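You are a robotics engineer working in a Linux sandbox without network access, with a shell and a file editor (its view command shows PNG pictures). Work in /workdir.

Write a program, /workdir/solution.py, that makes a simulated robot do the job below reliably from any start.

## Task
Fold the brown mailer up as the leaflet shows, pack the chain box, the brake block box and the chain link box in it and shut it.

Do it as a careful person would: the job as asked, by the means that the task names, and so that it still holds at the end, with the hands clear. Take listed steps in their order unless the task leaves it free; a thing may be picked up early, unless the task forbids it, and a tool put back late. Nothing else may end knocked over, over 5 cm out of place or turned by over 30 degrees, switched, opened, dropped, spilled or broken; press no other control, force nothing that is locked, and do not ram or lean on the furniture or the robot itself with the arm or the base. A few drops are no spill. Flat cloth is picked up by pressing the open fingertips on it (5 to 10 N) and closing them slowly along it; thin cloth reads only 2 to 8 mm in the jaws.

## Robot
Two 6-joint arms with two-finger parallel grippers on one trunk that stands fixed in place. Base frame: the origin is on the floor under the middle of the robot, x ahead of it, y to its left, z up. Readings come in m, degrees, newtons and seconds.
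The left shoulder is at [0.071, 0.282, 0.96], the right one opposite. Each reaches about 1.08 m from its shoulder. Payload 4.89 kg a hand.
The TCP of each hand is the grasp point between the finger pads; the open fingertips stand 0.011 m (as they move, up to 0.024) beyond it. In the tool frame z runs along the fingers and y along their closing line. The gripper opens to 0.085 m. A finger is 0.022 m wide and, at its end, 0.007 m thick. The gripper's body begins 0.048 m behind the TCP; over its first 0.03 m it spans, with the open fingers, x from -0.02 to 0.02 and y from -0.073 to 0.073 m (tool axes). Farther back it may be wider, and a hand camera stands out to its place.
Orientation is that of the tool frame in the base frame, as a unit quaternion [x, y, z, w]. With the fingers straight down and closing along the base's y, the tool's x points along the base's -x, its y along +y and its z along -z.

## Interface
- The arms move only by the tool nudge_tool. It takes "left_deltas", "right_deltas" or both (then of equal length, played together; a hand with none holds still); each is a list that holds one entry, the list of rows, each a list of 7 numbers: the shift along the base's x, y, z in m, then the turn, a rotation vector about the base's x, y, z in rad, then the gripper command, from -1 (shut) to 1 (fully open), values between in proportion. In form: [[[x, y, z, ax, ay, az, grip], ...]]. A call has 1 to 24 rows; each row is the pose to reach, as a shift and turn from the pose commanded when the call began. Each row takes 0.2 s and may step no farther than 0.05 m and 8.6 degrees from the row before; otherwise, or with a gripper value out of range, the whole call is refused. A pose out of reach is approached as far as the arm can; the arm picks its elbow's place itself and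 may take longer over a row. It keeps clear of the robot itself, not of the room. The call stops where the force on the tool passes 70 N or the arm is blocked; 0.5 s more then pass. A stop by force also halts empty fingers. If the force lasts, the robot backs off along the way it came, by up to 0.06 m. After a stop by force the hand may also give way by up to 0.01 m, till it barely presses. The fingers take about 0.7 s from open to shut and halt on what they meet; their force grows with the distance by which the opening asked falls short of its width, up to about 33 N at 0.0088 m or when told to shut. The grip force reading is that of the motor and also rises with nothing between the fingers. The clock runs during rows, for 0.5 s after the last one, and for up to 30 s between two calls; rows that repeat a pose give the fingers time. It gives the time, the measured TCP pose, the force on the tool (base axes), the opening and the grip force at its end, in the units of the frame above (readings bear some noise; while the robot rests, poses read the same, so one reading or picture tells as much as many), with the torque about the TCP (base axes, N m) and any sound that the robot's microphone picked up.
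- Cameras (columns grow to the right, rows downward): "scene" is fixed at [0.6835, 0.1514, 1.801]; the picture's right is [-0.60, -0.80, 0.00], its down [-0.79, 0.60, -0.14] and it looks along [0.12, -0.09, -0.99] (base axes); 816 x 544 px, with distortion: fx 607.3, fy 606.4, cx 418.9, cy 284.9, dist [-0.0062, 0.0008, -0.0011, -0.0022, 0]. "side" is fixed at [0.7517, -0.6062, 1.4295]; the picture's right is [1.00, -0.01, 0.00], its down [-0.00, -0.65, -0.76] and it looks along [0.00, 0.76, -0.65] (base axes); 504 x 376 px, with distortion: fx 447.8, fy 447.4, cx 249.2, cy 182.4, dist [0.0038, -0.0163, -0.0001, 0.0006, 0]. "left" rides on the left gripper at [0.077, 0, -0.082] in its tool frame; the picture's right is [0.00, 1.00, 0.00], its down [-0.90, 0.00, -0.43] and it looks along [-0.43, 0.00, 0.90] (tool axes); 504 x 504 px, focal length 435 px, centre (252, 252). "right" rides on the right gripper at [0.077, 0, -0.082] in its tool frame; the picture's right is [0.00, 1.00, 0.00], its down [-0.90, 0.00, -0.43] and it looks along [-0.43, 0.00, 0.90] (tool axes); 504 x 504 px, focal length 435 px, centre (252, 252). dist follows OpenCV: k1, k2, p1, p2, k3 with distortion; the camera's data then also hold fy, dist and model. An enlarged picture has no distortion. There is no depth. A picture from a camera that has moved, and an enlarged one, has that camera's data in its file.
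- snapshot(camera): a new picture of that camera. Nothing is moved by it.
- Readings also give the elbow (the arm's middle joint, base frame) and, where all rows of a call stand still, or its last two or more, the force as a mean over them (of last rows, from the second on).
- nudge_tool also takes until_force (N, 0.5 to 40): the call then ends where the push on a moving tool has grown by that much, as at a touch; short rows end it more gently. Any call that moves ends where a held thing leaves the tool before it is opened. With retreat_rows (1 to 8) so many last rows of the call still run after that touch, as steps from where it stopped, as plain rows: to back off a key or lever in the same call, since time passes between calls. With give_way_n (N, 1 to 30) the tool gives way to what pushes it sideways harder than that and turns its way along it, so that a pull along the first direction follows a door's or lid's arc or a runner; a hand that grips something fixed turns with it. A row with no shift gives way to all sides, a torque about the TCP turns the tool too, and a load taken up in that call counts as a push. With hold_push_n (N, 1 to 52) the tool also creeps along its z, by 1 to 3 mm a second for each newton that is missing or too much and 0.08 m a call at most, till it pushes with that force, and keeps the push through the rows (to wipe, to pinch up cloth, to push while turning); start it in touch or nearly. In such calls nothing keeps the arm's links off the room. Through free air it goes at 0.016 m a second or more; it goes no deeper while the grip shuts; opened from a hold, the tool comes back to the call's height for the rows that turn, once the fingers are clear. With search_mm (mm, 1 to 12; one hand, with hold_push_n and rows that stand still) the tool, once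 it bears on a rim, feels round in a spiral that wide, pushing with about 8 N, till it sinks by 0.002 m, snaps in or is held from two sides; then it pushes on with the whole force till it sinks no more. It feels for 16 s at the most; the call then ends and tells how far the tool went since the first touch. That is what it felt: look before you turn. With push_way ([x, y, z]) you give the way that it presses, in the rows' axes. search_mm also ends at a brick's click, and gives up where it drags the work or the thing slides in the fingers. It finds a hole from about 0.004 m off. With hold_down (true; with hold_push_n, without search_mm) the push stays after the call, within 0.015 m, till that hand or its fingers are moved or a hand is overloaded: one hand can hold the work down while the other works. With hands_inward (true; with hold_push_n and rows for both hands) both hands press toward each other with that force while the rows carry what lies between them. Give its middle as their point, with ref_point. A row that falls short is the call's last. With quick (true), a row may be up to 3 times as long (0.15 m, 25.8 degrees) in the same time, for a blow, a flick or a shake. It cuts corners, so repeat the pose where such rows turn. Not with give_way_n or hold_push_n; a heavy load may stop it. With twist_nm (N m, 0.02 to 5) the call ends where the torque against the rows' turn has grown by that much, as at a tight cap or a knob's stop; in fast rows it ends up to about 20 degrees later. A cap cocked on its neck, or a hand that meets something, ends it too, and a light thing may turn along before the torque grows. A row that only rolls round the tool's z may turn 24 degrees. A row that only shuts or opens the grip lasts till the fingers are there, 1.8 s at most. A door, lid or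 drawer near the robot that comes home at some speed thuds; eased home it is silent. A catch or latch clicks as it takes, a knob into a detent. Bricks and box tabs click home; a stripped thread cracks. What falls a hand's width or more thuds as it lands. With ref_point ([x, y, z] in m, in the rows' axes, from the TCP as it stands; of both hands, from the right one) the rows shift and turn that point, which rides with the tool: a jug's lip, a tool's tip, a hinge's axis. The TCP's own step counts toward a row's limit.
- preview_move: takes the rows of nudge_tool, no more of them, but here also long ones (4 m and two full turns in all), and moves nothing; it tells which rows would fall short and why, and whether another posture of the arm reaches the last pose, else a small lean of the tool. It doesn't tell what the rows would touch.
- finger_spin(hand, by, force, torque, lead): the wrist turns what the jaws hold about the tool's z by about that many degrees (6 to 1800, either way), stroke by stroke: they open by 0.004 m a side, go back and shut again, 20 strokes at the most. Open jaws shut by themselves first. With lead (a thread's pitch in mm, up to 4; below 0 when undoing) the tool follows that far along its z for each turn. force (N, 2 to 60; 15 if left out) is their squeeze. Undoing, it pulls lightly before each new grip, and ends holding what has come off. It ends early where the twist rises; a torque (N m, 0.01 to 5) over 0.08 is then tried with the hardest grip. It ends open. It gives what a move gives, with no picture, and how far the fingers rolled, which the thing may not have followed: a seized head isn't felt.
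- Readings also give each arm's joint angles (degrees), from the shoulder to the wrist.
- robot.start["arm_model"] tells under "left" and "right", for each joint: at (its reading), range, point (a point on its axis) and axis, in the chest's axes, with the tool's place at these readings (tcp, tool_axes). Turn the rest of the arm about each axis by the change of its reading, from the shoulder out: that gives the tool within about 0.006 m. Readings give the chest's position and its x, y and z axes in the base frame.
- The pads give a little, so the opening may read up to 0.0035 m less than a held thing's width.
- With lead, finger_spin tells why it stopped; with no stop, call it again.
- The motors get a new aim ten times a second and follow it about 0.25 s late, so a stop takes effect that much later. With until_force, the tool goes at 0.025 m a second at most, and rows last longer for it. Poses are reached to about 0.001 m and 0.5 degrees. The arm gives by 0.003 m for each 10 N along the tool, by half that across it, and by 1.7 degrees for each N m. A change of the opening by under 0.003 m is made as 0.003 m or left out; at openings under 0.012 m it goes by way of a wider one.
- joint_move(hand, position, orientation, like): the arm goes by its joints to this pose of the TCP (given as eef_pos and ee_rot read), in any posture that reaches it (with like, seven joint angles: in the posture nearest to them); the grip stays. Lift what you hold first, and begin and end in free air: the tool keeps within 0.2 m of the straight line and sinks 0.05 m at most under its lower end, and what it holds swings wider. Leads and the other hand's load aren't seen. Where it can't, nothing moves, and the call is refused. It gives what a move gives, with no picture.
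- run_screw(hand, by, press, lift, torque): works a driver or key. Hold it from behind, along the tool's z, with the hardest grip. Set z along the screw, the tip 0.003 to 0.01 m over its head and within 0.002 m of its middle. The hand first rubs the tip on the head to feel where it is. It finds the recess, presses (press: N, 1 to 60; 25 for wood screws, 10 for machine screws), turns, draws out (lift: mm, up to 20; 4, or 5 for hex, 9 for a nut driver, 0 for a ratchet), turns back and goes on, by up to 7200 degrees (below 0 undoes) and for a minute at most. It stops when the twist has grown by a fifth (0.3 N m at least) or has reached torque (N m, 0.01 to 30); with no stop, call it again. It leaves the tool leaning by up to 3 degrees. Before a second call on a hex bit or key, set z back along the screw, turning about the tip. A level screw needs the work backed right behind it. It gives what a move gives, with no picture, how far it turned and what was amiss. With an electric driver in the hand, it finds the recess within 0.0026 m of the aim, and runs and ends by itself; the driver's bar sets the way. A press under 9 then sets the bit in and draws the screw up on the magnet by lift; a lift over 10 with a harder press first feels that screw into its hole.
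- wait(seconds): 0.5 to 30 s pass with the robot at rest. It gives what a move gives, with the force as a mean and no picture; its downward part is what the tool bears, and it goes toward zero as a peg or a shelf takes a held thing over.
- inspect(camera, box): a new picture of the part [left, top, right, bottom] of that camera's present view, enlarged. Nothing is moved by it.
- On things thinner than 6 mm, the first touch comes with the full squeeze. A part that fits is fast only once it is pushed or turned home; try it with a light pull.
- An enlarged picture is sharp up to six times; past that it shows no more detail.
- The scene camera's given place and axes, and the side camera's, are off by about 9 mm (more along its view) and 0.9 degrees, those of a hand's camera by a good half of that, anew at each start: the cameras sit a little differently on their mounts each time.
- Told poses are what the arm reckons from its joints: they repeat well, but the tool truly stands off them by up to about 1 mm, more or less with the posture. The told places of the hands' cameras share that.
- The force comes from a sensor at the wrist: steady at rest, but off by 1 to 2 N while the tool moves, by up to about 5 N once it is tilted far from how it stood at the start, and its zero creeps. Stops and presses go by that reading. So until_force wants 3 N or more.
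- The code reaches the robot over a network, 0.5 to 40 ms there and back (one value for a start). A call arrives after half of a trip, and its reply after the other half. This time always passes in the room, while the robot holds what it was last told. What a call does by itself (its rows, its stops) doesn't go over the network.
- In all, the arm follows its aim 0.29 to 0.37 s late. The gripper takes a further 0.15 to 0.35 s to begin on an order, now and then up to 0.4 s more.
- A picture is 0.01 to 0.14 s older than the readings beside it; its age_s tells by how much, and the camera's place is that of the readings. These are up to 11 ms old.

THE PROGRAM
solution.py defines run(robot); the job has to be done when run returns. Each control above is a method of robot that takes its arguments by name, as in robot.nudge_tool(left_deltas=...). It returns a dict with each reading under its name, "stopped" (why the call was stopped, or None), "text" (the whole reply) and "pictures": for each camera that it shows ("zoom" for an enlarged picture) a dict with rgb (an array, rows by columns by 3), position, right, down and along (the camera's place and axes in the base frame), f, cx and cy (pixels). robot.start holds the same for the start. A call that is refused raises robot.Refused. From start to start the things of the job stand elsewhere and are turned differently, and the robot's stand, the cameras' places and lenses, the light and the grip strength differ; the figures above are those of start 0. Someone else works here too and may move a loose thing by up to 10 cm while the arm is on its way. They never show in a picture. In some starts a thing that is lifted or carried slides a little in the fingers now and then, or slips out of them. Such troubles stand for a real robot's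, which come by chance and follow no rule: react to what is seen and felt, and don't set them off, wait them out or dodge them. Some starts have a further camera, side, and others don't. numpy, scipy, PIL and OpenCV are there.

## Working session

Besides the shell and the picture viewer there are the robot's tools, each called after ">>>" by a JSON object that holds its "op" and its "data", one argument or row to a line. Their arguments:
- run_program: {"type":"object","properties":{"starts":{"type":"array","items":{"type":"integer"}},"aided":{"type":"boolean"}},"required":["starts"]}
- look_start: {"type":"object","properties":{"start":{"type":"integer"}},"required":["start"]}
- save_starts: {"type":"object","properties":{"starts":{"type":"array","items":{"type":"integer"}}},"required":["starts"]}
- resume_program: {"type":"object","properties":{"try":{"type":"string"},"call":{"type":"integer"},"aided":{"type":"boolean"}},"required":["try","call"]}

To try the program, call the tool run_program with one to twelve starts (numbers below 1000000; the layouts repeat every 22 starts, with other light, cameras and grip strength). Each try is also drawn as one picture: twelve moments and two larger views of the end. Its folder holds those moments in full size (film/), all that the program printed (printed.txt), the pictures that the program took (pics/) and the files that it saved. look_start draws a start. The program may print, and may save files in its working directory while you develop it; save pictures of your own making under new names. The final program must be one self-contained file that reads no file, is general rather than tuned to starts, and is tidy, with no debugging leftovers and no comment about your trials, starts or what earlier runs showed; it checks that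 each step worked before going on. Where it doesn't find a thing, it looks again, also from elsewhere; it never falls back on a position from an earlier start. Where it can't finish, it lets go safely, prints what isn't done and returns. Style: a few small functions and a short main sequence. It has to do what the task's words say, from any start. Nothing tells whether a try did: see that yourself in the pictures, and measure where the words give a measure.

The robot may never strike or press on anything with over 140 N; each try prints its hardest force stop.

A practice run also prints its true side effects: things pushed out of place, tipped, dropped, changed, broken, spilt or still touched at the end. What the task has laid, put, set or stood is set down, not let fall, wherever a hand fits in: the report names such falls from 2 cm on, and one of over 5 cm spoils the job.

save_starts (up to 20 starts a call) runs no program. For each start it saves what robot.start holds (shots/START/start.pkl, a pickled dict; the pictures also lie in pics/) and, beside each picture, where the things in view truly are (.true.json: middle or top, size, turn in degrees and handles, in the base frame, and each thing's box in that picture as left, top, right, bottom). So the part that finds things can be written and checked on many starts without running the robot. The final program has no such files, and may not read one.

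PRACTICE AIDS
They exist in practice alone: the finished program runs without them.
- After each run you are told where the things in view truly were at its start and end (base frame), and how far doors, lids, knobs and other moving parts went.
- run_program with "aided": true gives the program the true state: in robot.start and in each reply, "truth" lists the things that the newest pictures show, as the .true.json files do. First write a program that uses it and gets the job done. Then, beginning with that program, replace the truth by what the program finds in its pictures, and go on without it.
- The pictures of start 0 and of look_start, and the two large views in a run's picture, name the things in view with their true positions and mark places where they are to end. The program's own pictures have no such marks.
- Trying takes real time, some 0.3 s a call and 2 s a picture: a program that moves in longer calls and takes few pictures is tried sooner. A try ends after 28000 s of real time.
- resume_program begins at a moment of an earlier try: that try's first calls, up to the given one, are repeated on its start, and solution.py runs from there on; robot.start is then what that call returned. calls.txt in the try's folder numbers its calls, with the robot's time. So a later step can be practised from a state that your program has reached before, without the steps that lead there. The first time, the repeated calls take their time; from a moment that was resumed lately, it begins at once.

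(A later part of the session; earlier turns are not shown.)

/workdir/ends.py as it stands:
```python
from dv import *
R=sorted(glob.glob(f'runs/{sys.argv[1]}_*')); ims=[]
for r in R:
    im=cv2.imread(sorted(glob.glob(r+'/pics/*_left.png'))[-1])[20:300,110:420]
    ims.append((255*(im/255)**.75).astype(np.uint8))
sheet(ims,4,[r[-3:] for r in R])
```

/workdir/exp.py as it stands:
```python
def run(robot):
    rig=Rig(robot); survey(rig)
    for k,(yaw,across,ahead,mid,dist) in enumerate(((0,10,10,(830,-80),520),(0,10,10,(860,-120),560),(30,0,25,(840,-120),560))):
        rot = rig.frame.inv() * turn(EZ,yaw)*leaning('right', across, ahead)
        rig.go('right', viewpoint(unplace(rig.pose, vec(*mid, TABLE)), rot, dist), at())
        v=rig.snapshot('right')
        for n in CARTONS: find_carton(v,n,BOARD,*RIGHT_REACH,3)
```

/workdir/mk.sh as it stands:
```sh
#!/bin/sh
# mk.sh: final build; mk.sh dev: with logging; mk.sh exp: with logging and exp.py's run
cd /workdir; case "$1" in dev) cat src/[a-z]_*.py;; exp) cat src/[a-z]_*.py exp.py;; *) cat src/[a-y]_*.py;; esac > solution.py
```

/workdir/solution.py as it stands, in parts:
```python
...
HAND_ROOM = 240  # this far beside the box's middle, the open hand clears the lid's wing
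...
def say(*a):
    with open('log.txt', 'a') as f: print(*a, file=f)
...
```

```bash
cd /workdir && cat outl.py; cat > noise.py <<'E'

_look=look
def look(rig,hand,expected=()):
    _look(rig,hand,expected)
    g=np.random.default_rng(int(abs(rig.pose.sum())*1000)+rig.robot.n)
    e=g.uniform(-1,1,3)*(2.5,2.5,.8); rig.pose=rig.pose+e
    for k in rig.loose & set(rig.folds): rig.folds[k]+=g.uniform(-2,2)*(rig.folds[k]<84)
    say('  noise',e)
E
sh mk.sh dev; cat noise.py >> solution.py
```

```text
"outl.py GLOB...: steps whose force, box offset or fold angles stand out from the median over runs"
import sys,glob,re,collections,numpy as np
D=collections.defaultdict(dict)
for g in sys.argv[1:]:
  for r in sorted(glob.glob(f'runs/{g}*/log.txt')):
    seen=collections.Counter(); st={}; last=None
    for l in open(r):
        m=re.match(r'(\d+) (\w+:\d+)',l)
        if not m: continue
        st.update({k:float(v) for k,v in re.findall(r' ([a-z]+)=(-?\d+)(?= |$)',l)})
        M=re.search(r'M=(-?\d+),(-?\d+),(-?\d+)(?:t(\d+))?',l)
        if M: st.update(Mx=2*int(M[1]),My=2*int(M[2]),Ma=2*int(M[3]),Mt=2*int(M[4] or 0))
        if re.match('look|park|survey|search|close_in|spot|pick|lay_|leave|set_down|shove|slide_b|place_b|workp',m[2]) or 'held thing' in l: continue
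        if m[2]!=last: seen[m[2]]+=1
        last=m[2]
        F=re.search(r'F\((.*?)\)',l); v=dict(st,F=np.linalg.norm(eval(F[1])) if F else 0)
        for k,x in v.items(): D[m[2],seen[m[2]],k][r[14:-8]+'@'+m[1]]=x
out=collections.defaultdict(list)
for (s,i,k),v in D.items():
    v={a.split('@')[0]:(a,x) for a,x in v.items()}
    med=np.median([x for _,x in v.values()])
    for run,(a,x) in v.items():
        if abs(x-med)>8: out[run,s.split(':')[0],k].append((abs(x-med),f'{a} {s}#{i} {k}={x/(2 if k[0]=="M" else 1):.0f} (med {med/(2 if k[0]=="M" else 1):.0f})'))
for d,t in sorted((max(v) for v in out.values()),reverse=True)[:25]: print(t)
```

>>> {"op": "run_program", "data": {
  "starts": [148,149,159,160,161,162,163,164,165,166,167,168]
}}

```text
start 148: the program ran to its end; ended at 695 s after 319 calls; force stops 0; side effects: none; picture: runs/104_start148/film.png
truly, at the start (base frame, m): brown mailer middle [0.792, 0.215, 0.741], turned -79.0 degrees; chain box middle [0.753, -0.108, 0.758], turned 14.0 degrees; brown mailer inside top [0.796, 0.216, 0.743], turned -79.0 degrees; brake block box middle [0.776, -0.193, 0.758], turned 9.0 degrees; chain link box middle [0.784, -0.278, 0.757], turned 16.0 degrees; brown mailer left front ear middle [0.68, 0.311, 0.741], turned to -0.0 degrees (shut 90.0, open 0.0); brown mailer left wall top middle [0.76, 0.382, 0.741], turned to 0.0 degrees (shut 90.0, open 0.0); brown mailer left inner wall middle [0.753, 0.42, 0.741], turned to 0.0 degrees (shut 90.0, open 0.0); brown mailer left outer wall middle [0.768, 0.343, 0.741], turned to -0.0 degrees (shut 90.0, open 0.0); brown mailer front wall middle [0.7, 0.198, 0.741], turned to 0.0 degrees (shut 90.0, open 0.0); brown mailer left back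 ear middle [0.86, 0.345, 0.741], turned to 0.0 degrees (shut 90.0, open 0.0); order board middle [0.771, -0.194, 0.744], turned 12.0 degrees; brown mailer back wall middle [0.883, 0.232, 0.741], turned to -0.0 degrees (shut 90.0, open 0.0); brown mailer right front ear middle [0.723, 0.085, 0.741], turned to -0.0 degrees (shut 90.0, open 0.0); brown mailer left lid wing middle [0.952, 0.356, 0.741], turned to 0.0 degrees (shut 90.0, open 0.0)
truly, at the end (base frame, m): brown mailer middle [0.723, 0.148, 0.741], turned -89.0 degrees; chain box middle [0.723, 0.14, 0.752], turned 94.0 degrees; brown mailer inside top [0.727, 0.148, 0.743], turned -89.0 degrees; brake block box middle [0.73, 0.135, 0.77], turned 2.0 degrees; chain link box middle [0.729, 0.137, 0.787], turned 2.0 degrees
truly, parts that move: brown mailer left front ear turns from 90 (shut) to 0 (open) degrees: -0 at the start, -3.4 to 162.4 on the way, 89.5 at the end; brown mailer left wall top turns from 90 (shut) to 0 (open) degrees: 0 at the start, -0.2 to 94.9 on the way, 92.4 at the end; brown mailer left inner wall turns from 90 (shut) to 0 (open) degrees: 0 at the start, 0 to 148.4 on the way, 87.1 at the end; brown mailer left outer wall turns from 90 (shut) to 0 (open) degrees: -0 at the start, -0 to 90.4 on the way, 89.6 at the end; brown mailer front wall turns from 90 (shut) to 0 (open) degrees: 0 at the start, -4.2 to 136.4 on the way, 89.3 at the end; brown mailer left back ear turns from 90 (shut) to 0 (open) degrees: 0 at the start, 0 to 163.2 on the way, 89.5 at the end; brown mailer back wall turns from 90 (shut) to 0 (open) degrees: -0 at the start, -0.8 to 130.1 on the way, 91 at the end; brown mailer right front ear turns from 90 (shut) to 0 (open) degrees: -0 at the start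, -3.4 to 167.6 on the way, 89.5 at the end
The mailer is folded, packed and shut.

start 149: the program ran to its end; ended at 742 s after 335 calls; force stops 0; side effects: none; picture: runs/104_start149/film.png
truly, at the start (base frame, m): brown mailer middle [0.748, 0.27, 0.741], turned -97.0 degrees; chain box middle [0.705, -0.097, 0.758], turned 91.0 degrees; brown mailer inside top [0.752, 0.27, 0.743], turned -97.0 degrees; brake block box middle [0.793, -0.093, 0.758], turned 86.0 degrees; chain link box middle [0.878, -0.103, 0.757], turned 93.0 degrees; brown mailer front wall middle [0.656, 0.282, 0.741], turned to 0.0 degrees (shut 90.0, open 0.0); brown mailer left front ear middle [0.672, 0.397, 0.741], turned to -0.0 degrees (shut 90.0, open 0.0); brown mailer right front ear middle [0.643, 0.168, 0.741], turned to -0.0 degrees (shut 90.0, open 0.0); brown mailer left outer wall middle [0.765, 0.399, 0.741], turned to -0.0 degrees (shut 90.0, open 0.0); brown mailer right outer wall middle [0.732, 0.142, 0.741], turned to -0.0 degrees (shut 90.0, open 0.0); brown mailer left wall top middle [0.77, 0.439, 0.741], turned to 0.0 degrees (shut 90.0, open 0.0); brown mailer right wall top middle [0.726, 0.102, 0.741], turned to 0.0 degrees (shut 90.0, open 0.0); order board middle [0.793, -0.098, 0.744], turned 89.0 degrees; brown mailer back wall middle [0.841, 0.258, 0.741], turned to -0.0 degrees (shut 90.0, open 0.0); brown mailer right inner wall middle [0.721, 0.063, 0.741], turned to 0.0 degrees (shut 90.0, open 0.0); brown mailer left inner wall middle [0.775, 0.478, 0.741], turned to 0.0 degrees (shut 90.0, open 0.0)
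truly, at the end (base frame, m): brown mailer middle [0.667, 0.215, 0.741], turned -87.0 degrees; chain box middle [0.667, 0.208, 0.752], turned 92.0 degrees; brown mailer inside top [0.671, 0.215, 0.743], turned -87.0 degrees; brake block box middle [0.672, 0.206, 0.77], turned 2.0 degrees; chain link box middle [0.669, 0.207, 0.787], turned 3.0 degrees; brown mailer left wall top middle [0.663, 0.305, 0.814], turned to 91.8 degrees (shut 90.0, open 0.0); brown mailer left front ear middle [0.632, 0.304, 0.777], turned to 89.5 degrees (shut 90.0, open 0.0); brown mailer left outer wall middle [0.663, 0.308, 0.778], turned to 89.6 degrees (shut 90.0, open 0.0); brown mailer left lid wing middle [0.665, 0.295, 0.786], turned to 94.8 degrees (shut 90.0, open 0.0); brown mailer left inner wall middle [0.663, 0.301, 0.778], turned to 87.6 degrees (shut 90.0, open 0.0); brown mailer left back ear middle [0.694, 0.306, 0.776], turned to 89.5 degrees (shut 90.0, open 0.0)
truly, parts that move: brown mailer front wall turns from 90 (shut) to 0 (open) degrees: 0 at the start, -4 to 138.1 on the way, 89.5 at the end; brown mailer left front ear turns from 90 (shut) to 0 (open) degrees: -0 at the start, -6.2 to 162.4 on the way, 89.5 at the end; brown mailer right front ear turns from 90 (shut) to 0 (open) degrees: -0 at the start, -6.2 to 165.1 on the way, 89.5 at the end; brown mailer left outer wall turns from 90 (shut) to 0 (open) degrees: -0 at the start, -0 to 90.4 on the way, 89.6 at the end; brown mailer right outer wall turns from 90 (shut) to 0 (open) degrees: -0 at the start, -0 to 90.4 on the way, 89.6 at the end; brown mailer left wall top turns from 90 (shut) to 0 (open) degrees: 0 at the start, -0.2 to 94.3 on the way, 91.8 at the end; brown mailer right wall top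 turns from 90 (shut) to 0 (open) degrees: 0 at the start, -0.2 to 93.8 on the way, 90 at the end; brown mailer back wall turns from 90 (shut) to 0 (open) degrees: -0 at the start, -0.8 to 130.4 on the way, 90.8 at the end
Looking again: the carton is not in the fingers.
The mailer is folded, packed and shut.

start 159: the program ran to its end; ended at 767 s after 342 calls; force stops 0; side effects: none; picture: runs/104_start159/film.png
truly, at the start (base frame, m): brown mailer middle [0.755, 0.317, 0.741], turned -84.0 degrees; chain box middle [0.774, 0.001, 0.758], turned -2.0 degrees; brown mailer inside top [0.758, 0.318, 0.743], turned -84.0 degrees; brake block box middle [0.773, -0.088, 0.758], turned -7.0 degrees; chain link box middle [0.758, -0.172, 0.757], turned 0.0 degrees; brown mailer left front ear middle [0.651, 0.422, 0.741], turned to -0.0 degrees (shut 90.0, open 0.0); brown mailer left outer wall middle [0.741, 0.446, 0.741], turned to -0.0 degrees (shut 90.0, open 0.0); brown mailer left wall top middle [0.737, 0.486, 0.741], turned to 0.0 degrees (shut 90.0, open 0.0); brown mailer left inner wall middle [0.732, 0.525, 0.741], turned to 0.0 degrees (shut 90.0, open 0.0); brown mailer front wall middle [0.662, 0.307, 0.741], turned to 0.0 degrees (shut 90.0, open 0.0); brown mailer left back ear middle [0.833, 0.441, 0.741], turned to 0.0 degrees (shut 90.0, open 0.0); brown mailer back wall middle [0.847, 0.327, 0.741], turned to -0.0 degrees (shut 90.0, open 0.0); brown mailer right front ear middle [0.676, 0.193, 0.741], turned to -0.0 degrees (shut 90.0, open 0.0); brown mailer left lid wing middle [0.926, 0.445, 0.741], turned to 0.0 degrees (shut 90.0, open 0.0); brown mailer right outer wall middle [0.768, 0.188, 0.741],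 turned to -0.0 degrees (shut 90.0, open 0.0); brown mailer lid middle [0.938, 0.337, 0.741], turned to -0.0 degrees (shut 90.0, open 0.0)
truly, at the end (base frame, m): brown mailer middle [0.666, 0.234, 0.741], turned -86.0 degrees; chain box middle [0.665, 0.229, 0.752], turned 92.0 degrees; brown mailer inside top [0.67, 0.234, 0.743], turned -86.0 degrees; brake block box middle [0.669, 0.226, 0.77], turned 4.0 degrees; chain link box middle [0.669, 0.225, 0.787], turned 4.0 degrees; brown mailer left wall top middle [0.66, 0.324, 0.814], turned to 92.5 degrees (shut 90.0, open 0.0); brown mailer left front ear middle [0.629, 0.322, 0.777], turned to 89.5 degrees (shut 90.0, open 0.0); brown mailer left outer wall middle [0.66, 0.327, 0.778], turned to 89.6 degrees (shut 90.0, open 0.0); brown mailer left lid wing middle [0.662, 0.313, 0.787], turned to 95.3 degrees (shut 90.0, open 0.0); brown mailer left inner wall middle [0.66, 0.32, 0.778], turned to 87.0 degrees (shut 90.0, open 0.0); brown mailer left back ear middle [0.691, 0.326, 0.776], turned to 89.5 degrees (shut 90.0, open 0.0); brown mailer tuck flap middle [0.612, 0.23, 0.781], turned to 90.4 degrees (shut 90.0, open 0.0); brown mailer lid middle [0.666, 0.234, 0.814], turned to 89.3 degrees (shut 90.0, open 0.0); brown mailer front wall middle [0.609, 0.23, 0.778], turned to 89.3 degrees (shut 90.0, open 0.0)
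truly, parts that move: brown mailer left front ear turns from 90 (shut) to 0 (open) degrees: -0 at the start, -2.9 to 163.4 on the way, 89.5 at the end; brown mailer left outer wall turns from 90 (shut) to 0 (open) degrees: -0 at the start, -0 to 90.4 on the way, 89.6 at the end; brown mailer left wall top turns from 90 (shut) to 0 (open) degrees: 0 at the start, -0.3 to 94.9 on the way, 92.5 at the end; brown mailer left inner wall turns from 90 (shut) to 0 (open) degrees: 0 at the start, 0 to 150 on the way, 87 at the end; brown mailer front wall turns from 90 (shut) to 0 (open) degrees: 0 at the start, -4.1 to 136.1 on the way, 89.3 at the end; brown mailer left back ear turns from 90 (shut) to 0 (open) degrees: 0 at the start, 0 to 161.8 on the way, 89.5 at the end; brown mailer back wall turns from 90 (shut) to 0 (open) degrees: -0 at the start, -1.2 to 130.2 on the way, 91 at the end; brown mailer right front ear turns from 90 (shut) to 0 (open) degrees: -0 at the start, -2.9 to 162.8 on the way, 89.5 at the end
The mailer is folded, packed and shut.

start 160: the program ran to its end; ended at 727 s after 325 calls; force stops 0; side effects: none; picture: runs/104_start160/film.png
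truly, at the start (base frame, m): brown mailer middle [0.755, 0.229, 0.741], turned -75.0 degrees; chain box middle [0.881, -0.161, 0.758], turned -93.0 degrees; brown mailer inside top [0.759, 0.23, 0.743], turned -75.0 degrees; brake block box middle [0.793, -0.157, 0.758], turned -98.0 degrees; chain link box middle [0.71, -0.14, 0.757], turned -91.0 degrees; brown mailer left front ear middle [0.636, 0.316, 0.741], turned to -0.0 degrees (shut 90.0, open 0.0); brown mailer front wall middle [0.666, 0.204, 0.741], turned to 0.0 degrees (shut 90.0, open 0.0); brown mailer left outer wall middle [0.721, 0.354, 0.741], turned to -0.0 degrees (shut 90.0, open 0.0); brown mailer left wall top middle [0.711, 0.393, 0.741], turned to 0.0 degrees (shut 90.0, open 0.0); brown mailer left inner wall middle [0.7, 0.43, 0.741], turned to 0.0 degrees (shut 90.0, open 0.0); order board middle [0.794, -0.152, 0.744], turned -95.0 degrees; brown mailer right front ear middle [0.697, 0.093, 0.741], turned to -0.0 degrees (shut 90.0, open 0.0); brown mailer left back ear middle [0.813, 0.364, 0.741], turned to 0.0 degrees (shut 90.0, open 0.0); brown mailer back wall middle [0.845, 0.253, 0.741], turned to -0.0 degrees (shut 90.0, open 0.0); brown mailer right inner wall middle [0.81, 0.027, 0.741], turned to 0.0 degrees (shut 90.0, open 0.0); brown mailer right outer wall middle [0.789, 0.103, 0.741], turned to -0.0 degrees (shut 90.0, open 0.0)
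truly, at the end (base frame, m): brown mailer middle [0.671, 0.202, 0.741], turned -90.0 degrees; chain box middle [0.67, 0.192, 0.752], turned -88.0 degrees; brown mailer inside top [0.675, 0.202, 0.743], turned -90.0 degrees; brake block box middle [0.673, 0.189, 0.77], turned -179.0 degrees; chain link box middle [0.673, 0.188, 0.787], turned 180.0 degrees; brown mailer left wall top middle [0.671, 0.292, 0.814], turned to 92.4 degrees (shut 90.0, open 0.0); brown mailer left front ear middle [0.639, 0.292, 0.777], turned to 89.5 degrees (shut 90.0, open 0.0); brown mailer left outer wall middle [0.671, 0.295, 0.778], turned to 89.6 degrees (shut 90.0, open 0.0); brown mailer left lid wing middle [0.672, 0.281, 0.787], turned to 95.2 degrees (shut 90.0, open 0.0); brown mailer left inner wall middle [0.671, 0.288, 0.778], turned to 87.0 degrees (shut 90.0, open 0.0)
truly, parts that move: brown mailer left front ear turns from 90 (shut) to 0 (open) degrees: -0 at the start, -3 to 162.2 on the way, 89.5 at the end; brown mailer front wall turns from 90 (shut) to 0 (open) degrees: 0 at the start, -4.1 to 136.1 on the way, 89.3 at the end; brown mailer left outer wall turns from 90 (shut) to 0 (open) degrees: -0 at the start, -0 to 90.4 on the way, 89.6 at the end; brown mailer left wall top turns from 90 (shut) to 0 (open) degrees: 0 at the start, -0.2 to 94.8 on the way, 92.4 at the end; brown mailer left inner wall turns from 90 (shut) to 0 (open) degrees: 0 at the start, 0 to 150.6 on the way, 87 at the end; brown mailer right front ear turns from 90 (shut) to 0 (open) degrees: -0 at the start, -3 to 165.4 on the way, 89.5 at the end; brown mailer left back ear turns from 90 (shut) to 0 (open) degrees: 0 at the start, 0 to 162.8 on the way, 89.5 at the end; brown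 mailer back wall turns from 90 (shut) to 0 (open) degrees: -0 at the start, -1 to 130.3 on the way, 91 at the end
Looking again: the carton is not in the fingers.
The mailer is folded, packed and shut.

start 161: the program ran to its end; ended at 712 s after 329 calls; force stops 0; side effects: none; picture: runs/104_start161/film.png
truly, at the start (base frame, m): brown mailer middle [0.77, 0.287, 0.741], turned -78.0 degrees; chain box middle [0.845, -0.12, 0.758], turned -32.0 degrees; brown mailer inside top [0.774, 0.288, 0.743], turned -78.0 degrees; brake block box middle [0.801, -0.196, 0.758], turned -37.0 degrees; chain link box middle [0.746, -0.262, 0.757], turned -30.0 degrees; order board middle [0.797, -0.193, 0.744], turned -34.0 degrees; brown mailer front wall middle [0.679, 0.268, 0.741], turned to 0.0 degrees (shut 90.0, open 0.0); brown mailer left front ear middle [0.657, 0.381, 0.741], turned to -0.0 degrees (shut 90.0, open 0.0); brown mailer right front ear middle [0.704, 0.156, 0.741], turned to -0.0 degrees (shut 90.0, open 0.0); brown mailer left outer wall middle [0.744, 0.414, 0.741], turned to -0.0 degrees (shut 90.0, open 0.0); brown mailer right outer wall middle [0.797, 0.16, 0.741], turned to -0.0 degrees (shut 90.0, open 0.0); brown mailer left wall top middle [0.736, 0.453, 0.741], turned to 0.0 degrees (shut 90.0, open 0.0); brown mailer right wall top middle [0.805, 0.121, 0.741], turned to 0.0 degrees (shut 90.0, open 0.0); brown mailer left inner wall middle [0.728, 0.492, 0.741], turned to 0.0 degrees (shut 90.0, open 0.0); brown mailer right inner wall middle [0.813, 0.082, 0.741], turned to 0.0 degrees (shut 90.0, open 0.0); brown mailer back wall middle [0.861, 0.306, 0.741], turned to -0.0 degrees (shut 90.0, open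 0.0)
truly, at the end (base frame, m): brown mailer middle [0.662, 0.25, 0.741], turned -89.0 degrees; chain box middle [0.664, 0.243, 0.752], turned 91.0 degrees; brown mailer inside top [0.666, 0.25, 0.743], turned -89.0 degrees; brake block box middle [0.672, 0.241, 0.77], turned 2.0 degrees; chain link box middle [0.672, 0.24, 0.787], turned 2.0 degrees; brown mailer left wall top middle [0.66, 0.341, 0.814], turned to 91.6 degrees (shut 90.0, open 0.0); brown mailer left front ear middle [0.629, 0.34, 0.777], turned to 89.5 degrees (shut 90.0, open 0.0); brown mailer left outer wall middle [0.66, 0.344, 0.778], turned to 89.6 degrees (shut 90.0, open 0.0); brown mailer left lid wing middle [0.662, 0.33, 0.786], turned to 95.2 degrees (shut 90.0, open 0.0); brown mailer left inner wall middle [0.66, 0.337, 0.778], turned to 87.9 degrees (shut 90.0, open 0.0); brown mailer left back ear middle [0.691, 0.341, 0.776], turned to 89.5 degrees (shut 90.0, open 0.0); brown mailer front wall middle [0.606, 0.249, 0.778], turned to 89.4 degrees (shut 90.0, open 0.0); brown mailer tuck flap middle [0.609, 0.249, 0.778], turned to 89.0 degrees (shut 90.0, open 0.0); brown mailer lid middle [0.663, 0.25, 0.813], turned to 90.7 degrees (shut 90.0, open 0.0)
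truly, parts that move: brown mailer front wall turns from 90 (shut) to 0 (open) degrees: 0 at the start, -4.4 to 137.1 on the way, 89.4 at the end; brown mailer left front ear turns from 90 (shut) to 0 (open) degrees: -0 at the start, -4.4 to 165.6 on the way, 89.5 at the end; brown mailer right front ear turns from 90 (shut) to 0 (open) degrees: -0 at the start, -4.4 to 166.6 on the way, 89.5 at the end; brown mailer left outer wall turns from 90 (shut) to 0 (open) degrees: -0 at the start, -0.1 to 90.4 on the way, 89.6 at the end; brown mailer right outer wall turns from 90 (shut) to 0 (open) degrees: -0 at the start, -0 to 90.4 on the way, 89.6 at the end; brown mailer left wall top turns from 90 (shut) to 0 (open) degrees: 0 at the start, -0.2 to 94.4 on the way, 91.6 at the end; brown mailer right wall top turns from 90 (shut) to 0 (open) degrees: 0 at the start, -0.1 to 93.7 on the way, 89.6 at the end; brown mailer left inner wall turns from 90 (shut) to 0 (open) degrees: 0 at the start, 0 to 150.8 on the way, 87.9 at the end
Looking again: the carton is not in the fingers.
The mailer is folded, packed and shut.

start 162: the program ran to its end; ended at 738 s after 323 calls; force stops 0; side effects: none; picture: runs/104_start162/film.png
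truly, at the start (base frame, m): brown mailer middle [0.77, 0.237, 0.741], turned -28.0 degrees; chain box middle [0.816, -0.18, 0.758], turned 114.0 degrees; brown mailer inside top [0.772, 0.24, 0.743], turned -28.0 degrees; brake block box middle [0.895, -0.143, 0.758], turned 109.0 degrees; chain link box middle [0.978, -0.119, 0.757], turned 116.0 degrees; brown mailer left wall top middle [0.621, 0.317, 0.741], turned to -0.0 degrees (shut 90.0, open 0.0); brown mailer left inner wall middle [0.586, 0.336, 0.741], turned to -0.0 degrees (shut 90.0, open 0.0); brown mailer left outer wall middle [0.656, 0.298, 0.741], turned to -0.0 degrees (shut 90.0, open 0.0); brown mailer left front ear middle [0.626, 0.21, 0.741], turned to -0.0 degrees (shut 90.0, open 0.0); brown mailer left back ear middle [0.712, 0.372, 0.741], turned to 0.0 degrees (shut 90.0, open 0.0); brown mailer front wall middle [0.727, 0.155, 0.741], turned to 0.0 degrees (shut 90.0, open 0.0); brown mailer left lid wing middle [0.761, 0.45, 0.741], turned to 0.0 degrees (shut 90.0, open 0.0); brown mailer back wall middle [0.814, 0.319, 0.741], turned to -0.0 degrees (shut 90.0, open 0.0); brown mailer lid middle [0.858, 0.399, 0.741], turned to -0.0 degrees (shut 90.0, open 0.0); brown mailer right front ear middle [0.829, 0.102, 0.741], turned to -0.0 degrees (shut 90.0, open 0.0); brown mailer right outer wall middle [0.885, 0.175, 0.741], turned to -0.0 degrees (shut 90.0, open 0.0)
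truly, at the end (base frame, m): brown mailer middle [0.67, 0.202, 0.741], turned -87.0 degrees; chain box middle [0.671, 0.192, 0.752], turned -90.0 degrees; brown mailer inside top [0.674, 0.202, 0.743], turned -87.0 degrees; brake block box middle [0.673, 0.19, 0.77], turned 3.0 degrees; chain link box middle [0.675, 0.191, 0.787], turned -179.0 degrees; brown mailer left wall top middle [0.666, 0.292, 0.814], turned to 92.5 degrees (shut 90.0, open 0.0); brown mailer left front ear middle [0.635, 0.291, 0.777], turned to 89.5 degrees (shut 90.0, open 0.0); brown mailer left outer wall middle [0.666, 0.296, 0.778], turned to 89.6 degrees (shut 90.0, open 0.0); brown mailer left inner wall middle [0.666, 0.288, 0.778], turned to 86.9 degrees (shut 90.0, open 0.0); brown mailer left lid wing middle [0.668, 0.282, 0.786], turned to 95.5 degrees (shut 90.0, open 0.0); brown mailer left back ear middle [0.697, 0.294, 0.776], turned to 89.5 degrees (shut 90.0, open 0.0)
truly, parts that move: brown mailer left wall top turns from 90 (shut) to 0 (open) degrees: -0 at the start, -0.3 to 95 on the way, 92.5 at the end; brown mailer left inner wall turns from 90 (shut) to 0 (open) degrees: -0 at the start, -0 to 149.5 on the way, 86.9 at the end; brown mailer left outer wall turns from 90 (shut) to 0 (open) degrees: -0 at the start, -0 to 90.4 on the way, 89.6 at the end; brown mailer left front ear turns from 90 (shut) to 0 (open) degrees: -0 at the start, -5.4 to 165.6 on the way, 89.5 at the end; brown mailer left back ear turns from 90 (shut) to 0 (open) degrees: 0 at the start, 0 to 165.1 on the way, 89.5 at the end; brown mailer front wall turns from 90 (shut) to 0 (open) degrees: 0 at the start, -4.2 to 137.7 on the way, 89.6 at the end; brown mailer left lid wing turns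 from 90 (shut) to 0 (open) degrees: 0 at the start, 0 to 172 on the way, 95.5 at the end; brown mailer back wall turns from 90 (shut) to 0 (open) degrees: -0 at the start, -1 to 130.4 on the way, 90.8 at the end
The mailer is folded, packed and shut.

start 163: the program ran to its end; ended at 694 s after 312 calls; force stops 0; side effects: none; picture: runs/104_start163/film.png
truly, at the start (base frame, m): brown mailer middle [0.757, 0.157, 0.741], turned -87.0 degrees; chain box middle [0.927, -0.193, 0.758], turned -69.0 degrees; brown mailer inside top [0.761, 0.157, 0.743], turned -87.0 degrees; brake block box middle [0.846, -0.227, 0.758], turned -74.0 degrees; chain link box middle [0.763, -0.247, 0.757], turned -67.0 degrees; order board middle [0.844, -0.222, 0.744], turned -71.0 degrees; brown mailer left front ear middle [0.66, 0.267, 0.741], turned to -0.0 degrees (shut 90.0, open 0.0); brown mailer front wall middle [0.664, 0.152, 0.741], turned to 0.0 degrees (shut 90.0, open 0.0); brown mailer right front ear middle [0.671, 0.037, 0.741], turned to -0.0 degrees (shut 90.0, open 0.0); brown mailer left outer wall middle [0.75, 0.286, 0.741], turned to -0.0 degrees (shut 90.0, open 0.0); brown mailer left wall top middle [0.748, 0.326, 0.741], turned to 0.0 degrees (shut 90.0, open 0.0); brown mailer left inner wall middle [0.746, 0.365, 0.741], turned to 0.0 degrees (shut 90.0, open 0.0); brown mailer right inner wall middle [0.768, -0.052, 0.741], turned to 0.0 degrees (shut 90.0, open 0.0); brown mailer right outer wall middle [0.764, 0.027, 0.741], turned to -0.0 degrees (shut 90.0, open 0.0)
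truly, at the end (base frame, m): brown mailer middle [0.67, 0.21, 0.741], turned -83.0 degrees; chain box middle [0.668, 0.205, 0.752], turned 99.0 degrees; brown mailer inside top [0.674, 0.21, 0.743], turned -83.0 degrees; brake block box middle [0.675, 0.199, 0.77], turned -172.0 degrees; chain link box middle [0.676, 0.199, 0.787], turned 8.0 degrees; brown mailer left wall top middle [0.659, 0.299, 0.814], turned to 91.5 degrees (shut 90.0, open 0.0); brown mailer left front ear middle [0.628, 0.295, 0.777], turned to 89.5 degrees (shut 90.0, open 0.0); brown mailer left outer wall middle [0.659, 0.303, 0.778], turned to 89.6 degrees (shut 90.0, open 0.0); brown mailer left lid wing middle [0.662, 0.29, 0.785], turned to 92.4 degrees (shut 90.0, open 0.0); brown mailer left inner wall middle [0.66, 0.295, 0.778], turned to 87.9 degrees (shut 90.0, open 0.0); brown mailer left back ear middle [0.69, 0.303, 0.776], turned to 89.5 degrees (shut 90.0, open 0.0)
truly, parts that move: brown mailer left front ear turns from 90 (shut) to 0 (open) degrees: -0 at the start, -5.2 to 164.1 on the way, 89.5 at the end; brown mailer front wall turns from 90 (shut) to 0 (open) degrees: 0 at the start, -4.6 to 137.5 on the way, 89.4 at the end; brown mailer right front ear turns from 90 (shut) to 0 (open) degrees: -0 at the start, -5.2 to 164.1 on the way, 89.5 at the end; brown mailer left outer wall turns from 90 (shut) to 0 (open) degrees: -0 at the start, -0 to 90.4 on the way, 89.6 at the end; brown mailer left wall top turns from 90 (shut) to 0 (open) degrees: 0 at the start, -0.3 to 94.3 on the way, 91.5 at the end; brown mailer left inner wall turns from 90 (shut) to 0 (open) degrees: 0 at the start, 0 to 151 on the way, 87.9 at the end; brown mailer right inner wall turns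 from 90 (shut) to 0 (open) degrees: 0 at the start, 0 to 148.9 on the way, 89.5 at the end; brown mailer right outer wall turns from 90 (shut) to 0 (open) degrees: -0 at the start, -0.2 to 90.4 on the way, 89.6 at the end
The mailer is folded, packed and shut.

start 164: the program ran to its end; ended at 674 s after 312 calls; force stops 0; side effects: none; picture: runs/104_start164/film.png
truly, at the start (base frame, m): brown mailer middle [0.775, 0.222, 0.741], turned -73.0 degrees; chain box middle [0.692, -0.272, 0.758], turned 163.0 degrees; brown mailer inside top [0.778, 0.224, 0.743], turned -73.0 degrees; brake block box middle [0.717, -0.187, 0.758], turned 158.0 degrees; chain link box middle [0.753, -0.11, 0.757], turned 165.0 degrees; brown mailer left front ear middle [0.653, 0.305, 0.741], turned to -0.0 degrees (shut 90.0, open 0.0); brown mailer front wall middle [0.686, 0.195, 0.741], turned to 0.0 degrees (shut 90.0, open 0.0); brown mailer left outer wall middle [0.736, 0.346, 0.741], turned to -0.0 degrees (shut 90.0, open 0.0); brown mailer left wall top middle [0.724, 0.385, 0.741], turned to 0.0 degrees (shut 90.0, open 0.0); order board middle [0.721, -0.189, 0.744], turned 161.0 degrees; brown mailer left inner wall middle [0.712, 0.422, 0.741], turned to 0.0 degrees (shut 90.0, open 0.0); brown mailer right front ear middle [0.722, 0.085, 0.741], turned to -0.0 degrees (shut 90.0, open 0.0); brown mailer left back ear middle [0.828, 0.36, 0.741], turned to 0.0 degrees (shut 90.0, open 0.0); brown mailer back wall middle [0.864, 0.25, 0.741], turned to -0.0 degrees (shut 90.0, open 0.0); brown mailer right outer wall middle [0.814, 0.098, 0.741], turned to -0.0 degrees (shut 90.0, open 0.0); brown mailer right wall top middle [0.825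, 0.06, 0.741], turned to 0.0 degrees (shut 90.0, open 0.0)
truly, at the end (base frame, m): brown mailer middle [0.667, 0.2, 0.741], turned -91.0 degrees; chain box middle [0.664, 0.194, 0.752], turned -91.0 degrees; brown mailer inside top [0.671, 0.2, 0.743], turned -91.0 degrees; brake block box middle [0.667, 0.19, 0.77], turned -180.0 degrees; chain link box middle [0.667, 0.191, 0.787], turned -180.0 degrees; brown mailer left wall top middle [0.668, 0.29, 0.814], turned to 92.4 degrees (shut 90.0, open 0.0); brown mailer left front ear middle [0.636, 0.291, 0.777], turned to 89.5 degrees (shut 90.0, open 0.0); brown mailer left outer wall middle [0.668, 0.294, 0.778], turned to 89.6 degrees (shut 90.0, open 0.0); brown mailer left lid wing middle [0.669, 0.28, 0.787], turned to 95.1 degrees (shut 90.0, open 0.0); brown mailer left inner wall middle [0.668, 0.287, 0.778], turned to 87.1 degrees (shut 90.0, open 0.0); brown mailer left back ear middle [0.698, 0.29, 0.776], turned to 89.5 degrees (shut 90.0, open 0.0)
truly, parts that move: brown mailer left front ear turns from 90 (shut) to 0 (open) degrees: -0 at the start, -9.3 to 166.3 on the way, 89.5 at the end; brown mailer front wall turns from 90 (shut) to 0 (open) degrees: 0 at the start, -4.6 to 139.6 on the way, 89.3 at the end; brown mailer left outer wall turns from 90 (shut) to 0 (open) degrees: -0 at the start, -0 to 90.4 on the way, 89.6 at the end; brown mailer left wall top turns from 90 (shut) to 0 (open) degrees: 0 at the start, -0.2 to 95 on the way, 92.4 at the end; brown mailer left inner wall turns from 90 (shut) to 0 (open) degrees: 0 at the start, 0 to 149.5 on the way, 87.1 at the end; brown mailer right front ear turns from 90 (shut) to 0 (open) degrees: -0 at the start, -9.3 to 166 on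 the way, 89.5 at the end; brown mailer left back ear turns from 90 (shut) to 0 (open) degrees: 0 at the start, 0 to 167.7 on the way, 89.5 at the end; brown mailer back wall turns from 90 (shut) to 0 (open) degrees: -0 at the start, -1.4 to 130.7 on the way, 91 at the end
The mailer is folded, packed and shut.

start 165: the program ran to its end; ended at 730 s after 317 calls; force stops 0; side effects: none; picture: runs/104_start165/film.png
truly, at the start (base frame, m): brown mailer middle [0.723, 0.216, 0.741], turned -67.0 degrees; chain box middle [0.889, -0.133, 0.758], turned -77.0 degrees; brown mailer inside top [0.727, 0.218, 0.743], turned -67.0 degrees; brake block box middle [0.803, -0.155, 0.758], turned -82.0 degrees; chain link box middle [0.718, -0.162, 0.757], turned -75.0 degrees; brown mailer left front ear middle [0.594, 0.287, 0.741], turned to -0.0 degrees (shut 90.0, open 0.0); brown mailer left outer wall middle [0.673, 0.336, 0.741], turned to -0.0 degrees (shut 90.0, open 0.0); brown mailer left wall top middle [0.658, 0.373, 0.741], turned to 0.0 degrees (shut 90.0, open 0.0); brown mailer front wall middle [0.638, 0.18, 0.741], turned to 0.0 degrees (shut 90.0, open 0.0); brown mailer left inner wall middle [0.643, 0.409, 0.741], turned to 0.0 degrees (shut 90.0, open 0.0); brown mailer left back ear middle [0.763, 0.358, 0.741], turned to 0.0 degrees (shut 90.0, open 0.0); order board middle [0.803, -0.15, 0.744], turned -79.0 degrees; brown mailer back wall middle [0.809, 0.252, 0.741], turned to -0.0 degrees (shut 90.0, open 0.0); brown mailer right front ear middle [0.683, 0.075, 0.741], turned to -0.0 degrees (shut 90.0, open 0.0); brown mailer left lid wing middle [0.851, 0.388, 0.741], turned to 0.0 degrees (shut 90.0,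 open 0.0); brown mailer right outer wall middle [0.774, 0.096, 0.741], turned to -0.0 degrees (shut 90.0, open 0.0)
truly, at the end (base frame, m): brown mailer middle [0.665, 0.204, 0.741], turned -90.0 degrees; chain box middle [0.662, 0.197, 0.752], turned -92.0 degrees; brown mailer inside top [0.669, 0.204, 0.743], turned -90.0 degrees; brake block box middle [0.666, 0.194, 0.77], turned -180.0 degrees; chain link box middle [0.666, 0.194, 0.787], turned 180.0 degrees; brown mailer left wall top middle [0.665, 0.294, 0.814], turned to 92.2 degrees (shut 90.0, open 0.0); brown mailer left front ear middle [0.634, 0.294, 0.777], turned to 89.5 degrees (shut 90.0, open 0.0); brown mailer left outer wall middle [0.665, 0.298, 0.778], turned to 89.6 degrees (shut 90.0, open 0.0); brown mailer left lid wing middle [0.667, 0.284, 0.786], turned to 95.2 degrees (shut 90.0, open 0.0); brown mailer left inner wall middle [0.665, 0.29, 0.778], turned to 87.3 degrees (shut 90.0, open 0.0); brown mailer left back ear middle [0.696, 0.294, 0.776], turned to 89.5 degrees (shut 90.0, open 0.0)
truly, parts that move: brown mailer left front ear turns from 90 (shut) to 0 (open) degrees: -0 at the start, -5.6 to 162.5 on the way, 89.5 at the end; brown mailer left outer wall turns from 90 (shut) to 0 (open) degrees: -0 at the start, -0 to 90.4 on the way, 89.6 at the end; brown mailer left wall top turns from 90 (shut) to 0 (open) degrees: 0 at the start, -0.3 to 94.6 on the way, 92.2 at the end; brown mailer front wall turns from 90 (shut) to 0 (open) degrees: 0 at the start, -4.1 to 137.7 on the way, 89.3 at the end; brown mailer left inner wall turns from 90 (shut) to 0 (open) degrees: 0 at the start, 0 to 150.5 on the way, 87.3 at the end; brown mailer left back ear turns from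 90 (shut) to 0 (open) degrees: 0 at the start, 0 to 160.9 on the way, 89.5 at the end; brown mailer back wall turns from 90 (shut) to 0 (open) degrees: -0 at the start, -1.1 to 130.4 on the way, 91 at the end; brown mailer right front ear turns from 90 (shut) to 0 (open) degrees: -0 at the start, -5.6 to 160.5 on the way, 89.5 at the end
The mailer is folded, packed and shut.

start 166: the program ran to its end; ended at 704 s after 314 calls; force stops 0; side effects: none; picture: runs/104_start166/film.png
truly, at the start (base frame, m): brown mailer middle [0.752, 0.212, 0.741], turned -90.0 degrees; chain box middle [0.687, -0.18, 0.758], turned 104.0 degrees; brown mailer inside top [0.756, 0.212, 0.743], turned -90.0 degrees; brake block box middle [0.772, -0.157, 0.758], turned 99.0 degrees; chain link box middle [0.857, -0.148, 0.757], turned 106.0 degrees; brown mailer front wall middle [0.66, 0.211, 0.741], turned to 0.0 degrees (shut 90.0, open 0.0); brown mailer left front ear middle [0.66, 0.327, 0.741], turned to -0.0 degrees (shut 90.0, open 0.0); brown mailer right front ear middle [0.661, 0.096, 0.741], turned to -0.0 degrees (shut 90.0, open 0.0); brown mailer left outer wall middle [0.752, 0.342, 0.741], turned to -0.0 degrees (shut 90.0, open 0.0); brown mailer left wall top middle [0.752, 0.382, 0.741], turned to 0.0 degrees (shut 90.0, open 0.0); brown mailer left inner wall middle [0.752, 0.421, 0.741], turned to 0.0 degrees (shut 90.0, open 0.0); brown mailer right outer wall middle [0.753, 0.082, 0.741], turned to -0.0 degrees (shut 90.0, open 0.0); brown mailer back wall middle [0.846, 0.212, 0.741], turned to -0.0 degrees (shut 90.0, open 0.0); brown mailer left back ear middle [0.844, 0.327, 0.741], turned to 0.0 degrees (shut 90.0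, open 0.0); brown mailer right wall top middle [0.753, 0.042, 0.741], turned to 0.0 degrees (shut 90.0, open 0.0); order board middle [0.773, -0.161, 0.744], turned 102.0 degrees
truly, at the end (base frame, m): brown mailer middle [0.66, 0.206, 0.741], turned -90.0 degrees; chain box middle [0.656, 0.204, 0.752], turned 91.0 degrees; brown mailer inside top [0.664, 0.206, 0.743], turned -90.0 degrees; brake block box middle [0.66, 0.198, 0.77], turned 0.0 degrees; chain link box middle [0.662, 0.199, 0.787], turned -1.0 degrees; brown mailer left wall top middle [0.66, 0.297, 0.814], turned to 92.3 degrees (shut 90.0, open 0.0); brown mailer left front ear middle [0.629, 0.296, 0.777], turned to 89.5 degrees (shut 90.0, open 0.0); brown mailer left outer wall middle [0.66, 0.3, 0.778], turned to 89.6 degrees (shut 90.0, open 0.0); brown mailer left lid wing middle [0.662, 0.286, 0.786], turned to 95.1 degrees (shut 90.0, open 0.0); brown mailer left inner wall middle [0.66, 0.293, 0.778], turned to 87.1 degrees (shut 90.0, open 0.0); brown mailer left back ear middle [0.691, 0.297, 0.776], turned to 89.5 degrees (shut 90.0, open 0.0)
truly, parts that move: brown mailer front wall turns from 90 (shut) to 0 (open) degrees: 0 at the start, -4.3 to 138.7 on the way, 89.3 at the end; brown mailer left front ear turns from 90 (shut) to 0 (open) degrees: -0 at the start, -7.3 to 167.1 on the way, 89.5 at the end; brown mailer right front ear turns from 90 (shut) to 0 (open) degrees: -0 at the start, -7.3 to 166 on the way, 89.5 at the end; brown mailer left outer wall turns from 90 (shut) to 0 (open) degrees: -0 at the start, -0 to 90.4 on the way, 89.6 at the end; brown mailer left wall top turns from 90 (shut) to 0 (open) degrees: 0 at the start, -0.2 to 95 on the way, 92.3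 at the end; brown mailer left inner wall turns from 90 (shut) to 0 (open) degrees: 0 at the start, 0 to 148.9 on the way, 87.1 at the end; brown mailer right outer wall turns from 90 (shut) to 0 (open) degrees: -0 at the start, -0.1 to 90.4 on the way, 89.6 at the end; brown mailer back wall turns from 90 (shut) to 0 (open) degrees: -0 at the start, -1.4 to 130.2 on the way, 91 at the end
The mailer is folded, packed and shut.

start 167: the program ran to its end; ended at 708 s after 312 calls; force stops 0; side effects: none; picture: runs/104_start167/film.png
truly, at the start (base frame, m): brown mailer middle [0.76, 0.342, 0.741], turned -99.0 degrees; chain box middle [0.695, -0.043, 0.758], turned 75.0 degrees; brown mailer inside top [0.764, 0.342, 0.743], turned -99.0 degrees; brake block box middle [0.78, -0.064, 0.758], turned 70.0 degrees; chain link box middle [0.859, -0.097, 0.757], turned 77.0 degrees; brown mailer front wall middle [0.669, 0.357, 0.741], turned to 0.0 degrees (shut 90.0, open 0.0); brown mailer left front ear middle [0.688, 0.471, 0.741], turned to -0.0 degrees (shut 90.0, open 0.0); brown mailer right front ear middle [0.651, 0.244, 0.741], turned to -0.0 degrees (shut 90.0, open 0.0); brown mailer left outer wall middle [0.781, 0.471, 0.741], turned to -0.0 degrees (shut 90.0, open 0.0); brown mailer right outer wall middle [0.739, 0.214, 0.741], turned to -0.0 degrees (shut 90.0, open 0.0); brown mailer left wall top middle [0.788, 0.51, 0.741], turned to 0.0 degrees (shut 90.0, open 0.0); brown mailer right wall top middle [0.733, 0.175, 0.741], turned to 0.0 degrees (shut 90.0, open 0.0); brown mailer left inner wall middle [0.794, 0.549, 0.741], turned to 0.0 degrees (shut 90.0, open 0.0); brown mailer back wall middle [0.852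, 0.327, 0.741], turned to -0.0 degrees (shut 90.0, open 0.0); order board middle [0.779, -0.069, 0.744], turned 73.0 degrees; brown mailer left back ear middle [0.869, 0.441, 0.741], turned to 0.0 degrees (shut 90.0, open 0.0)
truly, at the end (base frame, m): brown mailer middle [0.67, 0.207, 0.741], turned -91.0 degrees; chain box middle [0.67, 0.196, 0.752], turned 88.0 degrees; brown mailer inside top [0.674, 0.207, 0.743], turned -91.0 degrees; brake block box middle [0.673, 0.194, 0.77], turned -2.0 degrees; chain link box middle [0.675, 0.193, 0.787], turned -2.0 degrees; brown mailer left wall top middle [0.671, 0.297, 0.814], turned to 92.1 degrees (shut 90.0, open 0.0); brown mailer left front ear middle [0.639, 0.297, 0.777], turned to 89.5 degrees (shut 90.0, open 0.0); brown mailer left outer wall middle [0.671, 0.3, 0.778], turned to 89.6 degrees (shut 90.0, open 0.0); brown mailer left lid wing middle [0.672, 0.286, 0.786], turned to 95.5 degrees (shut 90.0, open 0.0); brown mailer left inner wall middle [0.671, 0.293, 0.778], turned to 87.3 degrees (shut 90.0, open 0.0); brown mailer left back ear middle [0.702, 0.296, 0.776], turned to 89.5 degrees (shut 90.0, open 0.0)
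truly, parts that move: brown mailer front wall turns from 90 (shut) to 0 (open) degrees: 0 at the start, -4.6 to 139.6 on the way, 89.4 at the end; brown mailer left front ear turns from 90 (shut) to 0 (open) degrees: -0 at the start, -9.2 to 166.9 on the way, 89.5 at the end; brown mailer right front ear turns from 90 (shut) to 0 (open) degrees: -0 at the start, -9.2 to 161.7 on the way, 89.5 at the end; brown mailer left outer wall turns from 90 (shut) to 0 (open) degrees: -0 at the start, -0 to 90.4 on the way, 89.6 at the end; brown mailer right outer wall turns from 90 (shut) to 0 (open) degrees: -0 at the start, -0.1 to 90.4 on the way, 89.6 at the end; brown mailer left wall top turns from 90 (shut) to 0 (open) degrees: 0 at the start, -0.2 to 94.9 on the way, 92.1 at the end; brown mailer right wall top turns from 90 (shut) to 0 (open) degrees: 0 at the start, -0.2 to 94.9 on the way, 90 at the end; brown mailer left inner wall turns from 90 (shut) to 0 (open) degrees: 0 at the start, 0 to 150.8 on the way, 87.3 at the end
The mailer is folded, packed and shut.

start 168: the program ran to its end; ended at 696 s after 312 calls; force stops 0; side effects: none; picture: runs/104_start168/film.png
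truly, at the start (base frame, m): brown mailer middle [0.77, 0.22, 0.741], turned -89.0 degrees; chain box middle [0.786, -0.267, 0.758], turned 173.0 degrees; brown mailer inside top [0.774, 0.22, 0.743], turned -89.0 degrees; brake block box middle [0.795, -0.179, 0.758], turned 168.0 degrees; chain link box middle [0.818, -0.097, 0.757], turned 175.0 degrees; brown mailer front wall middle [0.677, 0.218, 0.741], turned to 0.0 degrees (shut 90.0, open 0.0); brown mailer left front ear middle [0.676, 0.333, 0.741], turned to -0.0 degrees (shut 90.0, open 0.0); brown mailer right front ear middle [0.68, 0.103, 0.741], turned to -0.0 degrees (shut 90.0, open 0.0); brown mailer left outer wall middle [0.767, 0.35, 0.741], turned to -0.0 degrees (shut 90.0, open 0.0); brown mailer right outer wall middle [0.772, 0.09, 0.741], turned to -0.0 degrees (shut 90.0, open 0.0); brown mailer left wall top middle [0.766, 0.39, 0.741], turned to 0.0 degrees (shut 90.0, open 0.0); brown mailer back wall middle [0.863, 0.222, 0.741], turned to -0.0 degrees (shut 90.0, open 0.0); brown mailer left back ear middle [0.859, 0.337, 0.741], turned to 0.0 degrees (shut 90.0, open 0.0); brown mailer right wall top middle [0.773, 0.05, 0.741], turned to 0.0 degrees (shut 90.0, open 0.0); brown mailer left inner wall middle [0.766, 0.429, 0.741], turned to 0.0 degrees (shut 90.0, open 0.0); brown mailer right back ear middle [0.863, 0.106, 0.741], turned to 0.0 degrees (shut 90.0, open 0.0)
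truly, at the end (base frame, m): brown mailer middle [0.666, 0.208, 0.741], turned -89.0 degrees; chain box middle [0.666, 0.203, 0.752], turned -89.0 degrees; brown mailer inside top [0.67, 0.208, 0.743], turned -89.0 degrees; brake block box middle [0.671, 0.197, 0.77], turned -178.0 degrees; chain link box middle [0.675, 0.198, 0.787], turned -178.0 degrees; brown mailer left wall top middle [0.664, 0.298, 0.814], turned to 92.2 degrees (shut 90.0, open 0.0); brown mailer left front ear middle [0.632, 0.297, 0.777], turned to 89.5 degrees (shut 90.0, open 0.0); brown mailer left outer wall middle [0.664, 0.301, 0.778], turned to 89.6 degrees (shut 90.0, open 0.0); brown mailer left lid wing middle [0.666, 0.287, 0.786], turned to 95.2 degrees (shut 90.0, open 0.0); brown mailer left inner wall middle [0.664, 0.294, 0.778], turned to 87.2 degrees (shut 90.0, open 0.0); brown mailer left back ear middle [0.695, 0.298, 0.776], turned to 89.5 degrees (shut 90.0, open 0.0)
truly, parts that move: brown mailer front wall turns from 90 (shut) to 0 (open) degrees: 0 at the start, -4 to 139.3 on the way, 89.5 at the end; brown mailer left front ear turns from 90 (shut) to 0 (open) degrees: -0 at the start, -8.6 to 163.9 on the way, 89.5 at the end; brown mailer right front ear turns from 90 (shut) to 0 (open) degrees: -0 at the start, -8.6 to 159.6 on the way, 89.5 at the end; brown mailer left outer wall turns from 90 (shut) to 0 (open) degrees: -0 at the start, -0 to 90.4 on the way, 89.6 at the end; brown mailer right outer wall turns from 90 (shut) to 0 (open) degrees: -0 at the start, -0 to 90.4 on the way, 89.6 at the end; brown mailer left wall top turns from 90 (shut) to 0 (open) degrees: 0 at the start, -0.3 to 94.9 on the way, 92.2 at the end; brown mailer back wall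 turns from 90 (shut) to 0 (open) degrees: -0 at the start, -0.8 to 130 on the way, 90.9 at the end; brown mailer left back ear turns from 90 (shut) to 0 (open) degrees: 0 at the start, 0 to 163.4 on the way, 89.5 at the end
The mailer is folded, packed and shut.
```

```bash
cd /workdir; sh mk.sh; python3 outl.py 104; echo; grep -c "take_hold" runs/104*/log.txt | tr '\n' ' '; echo; grep -h ">>" runs/104*/log.txt | sed 's/.*>> //' | cut -c1-60 | sed 's/[0-9]\+/N/g' | sort | uniq -c | sort -rn | head -12; grep -h "fit " runs/104*/log.txt | sort -k2 -n | head -5; python3 ends.py 104
```

```text
runs/104_start148/log.txt:6 runs/104_start149/log.txt:6 runs/104_start159/log.txt:6 runs/104_start160/log.txt:6 runs/104_start161/log.txt:6 runs/104_start162/log.txt:6 runs/104_start163/log.txt:6 runs/104_start164/log.txt:6 runs/104_start165/log.txt:6 runs/104_start166/log.txt:6 runs/104_start167/log.txt:6 runs/104_start168/log.txt:6 
     58 stopped in row N (right hand): the force on the tool change
     24 heard: click, click
     14 stopped in row N (right hand): the force on the tool changed
     12 stopped in row N (right hand): the held thing left the tool;
     12 stopped in row N (left hand): the force on the tool changed 
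      3 stopped in row N (left hand): the held thing left the tool; 
      2 the right forearm leant on something, up to N N
      2 stopped in row N (right hand): the held thing left the tool
      2 stopped in row N (left hand): the held thing left the tool;
  fit 0.22 [673.1 204.5  -0.1] bw=91 fw=75
  fit 0.25 [675.  322.5  -1.6] fw=75 l=-17
  fit 0.25 [677.2 322.8   1.8] fw=68
  fit 0.26 [672.5 205.2  -1.5] bw=52 fw=74
  fit 0.27 [673.  263.7   0. ] bw=51 fw=73
```

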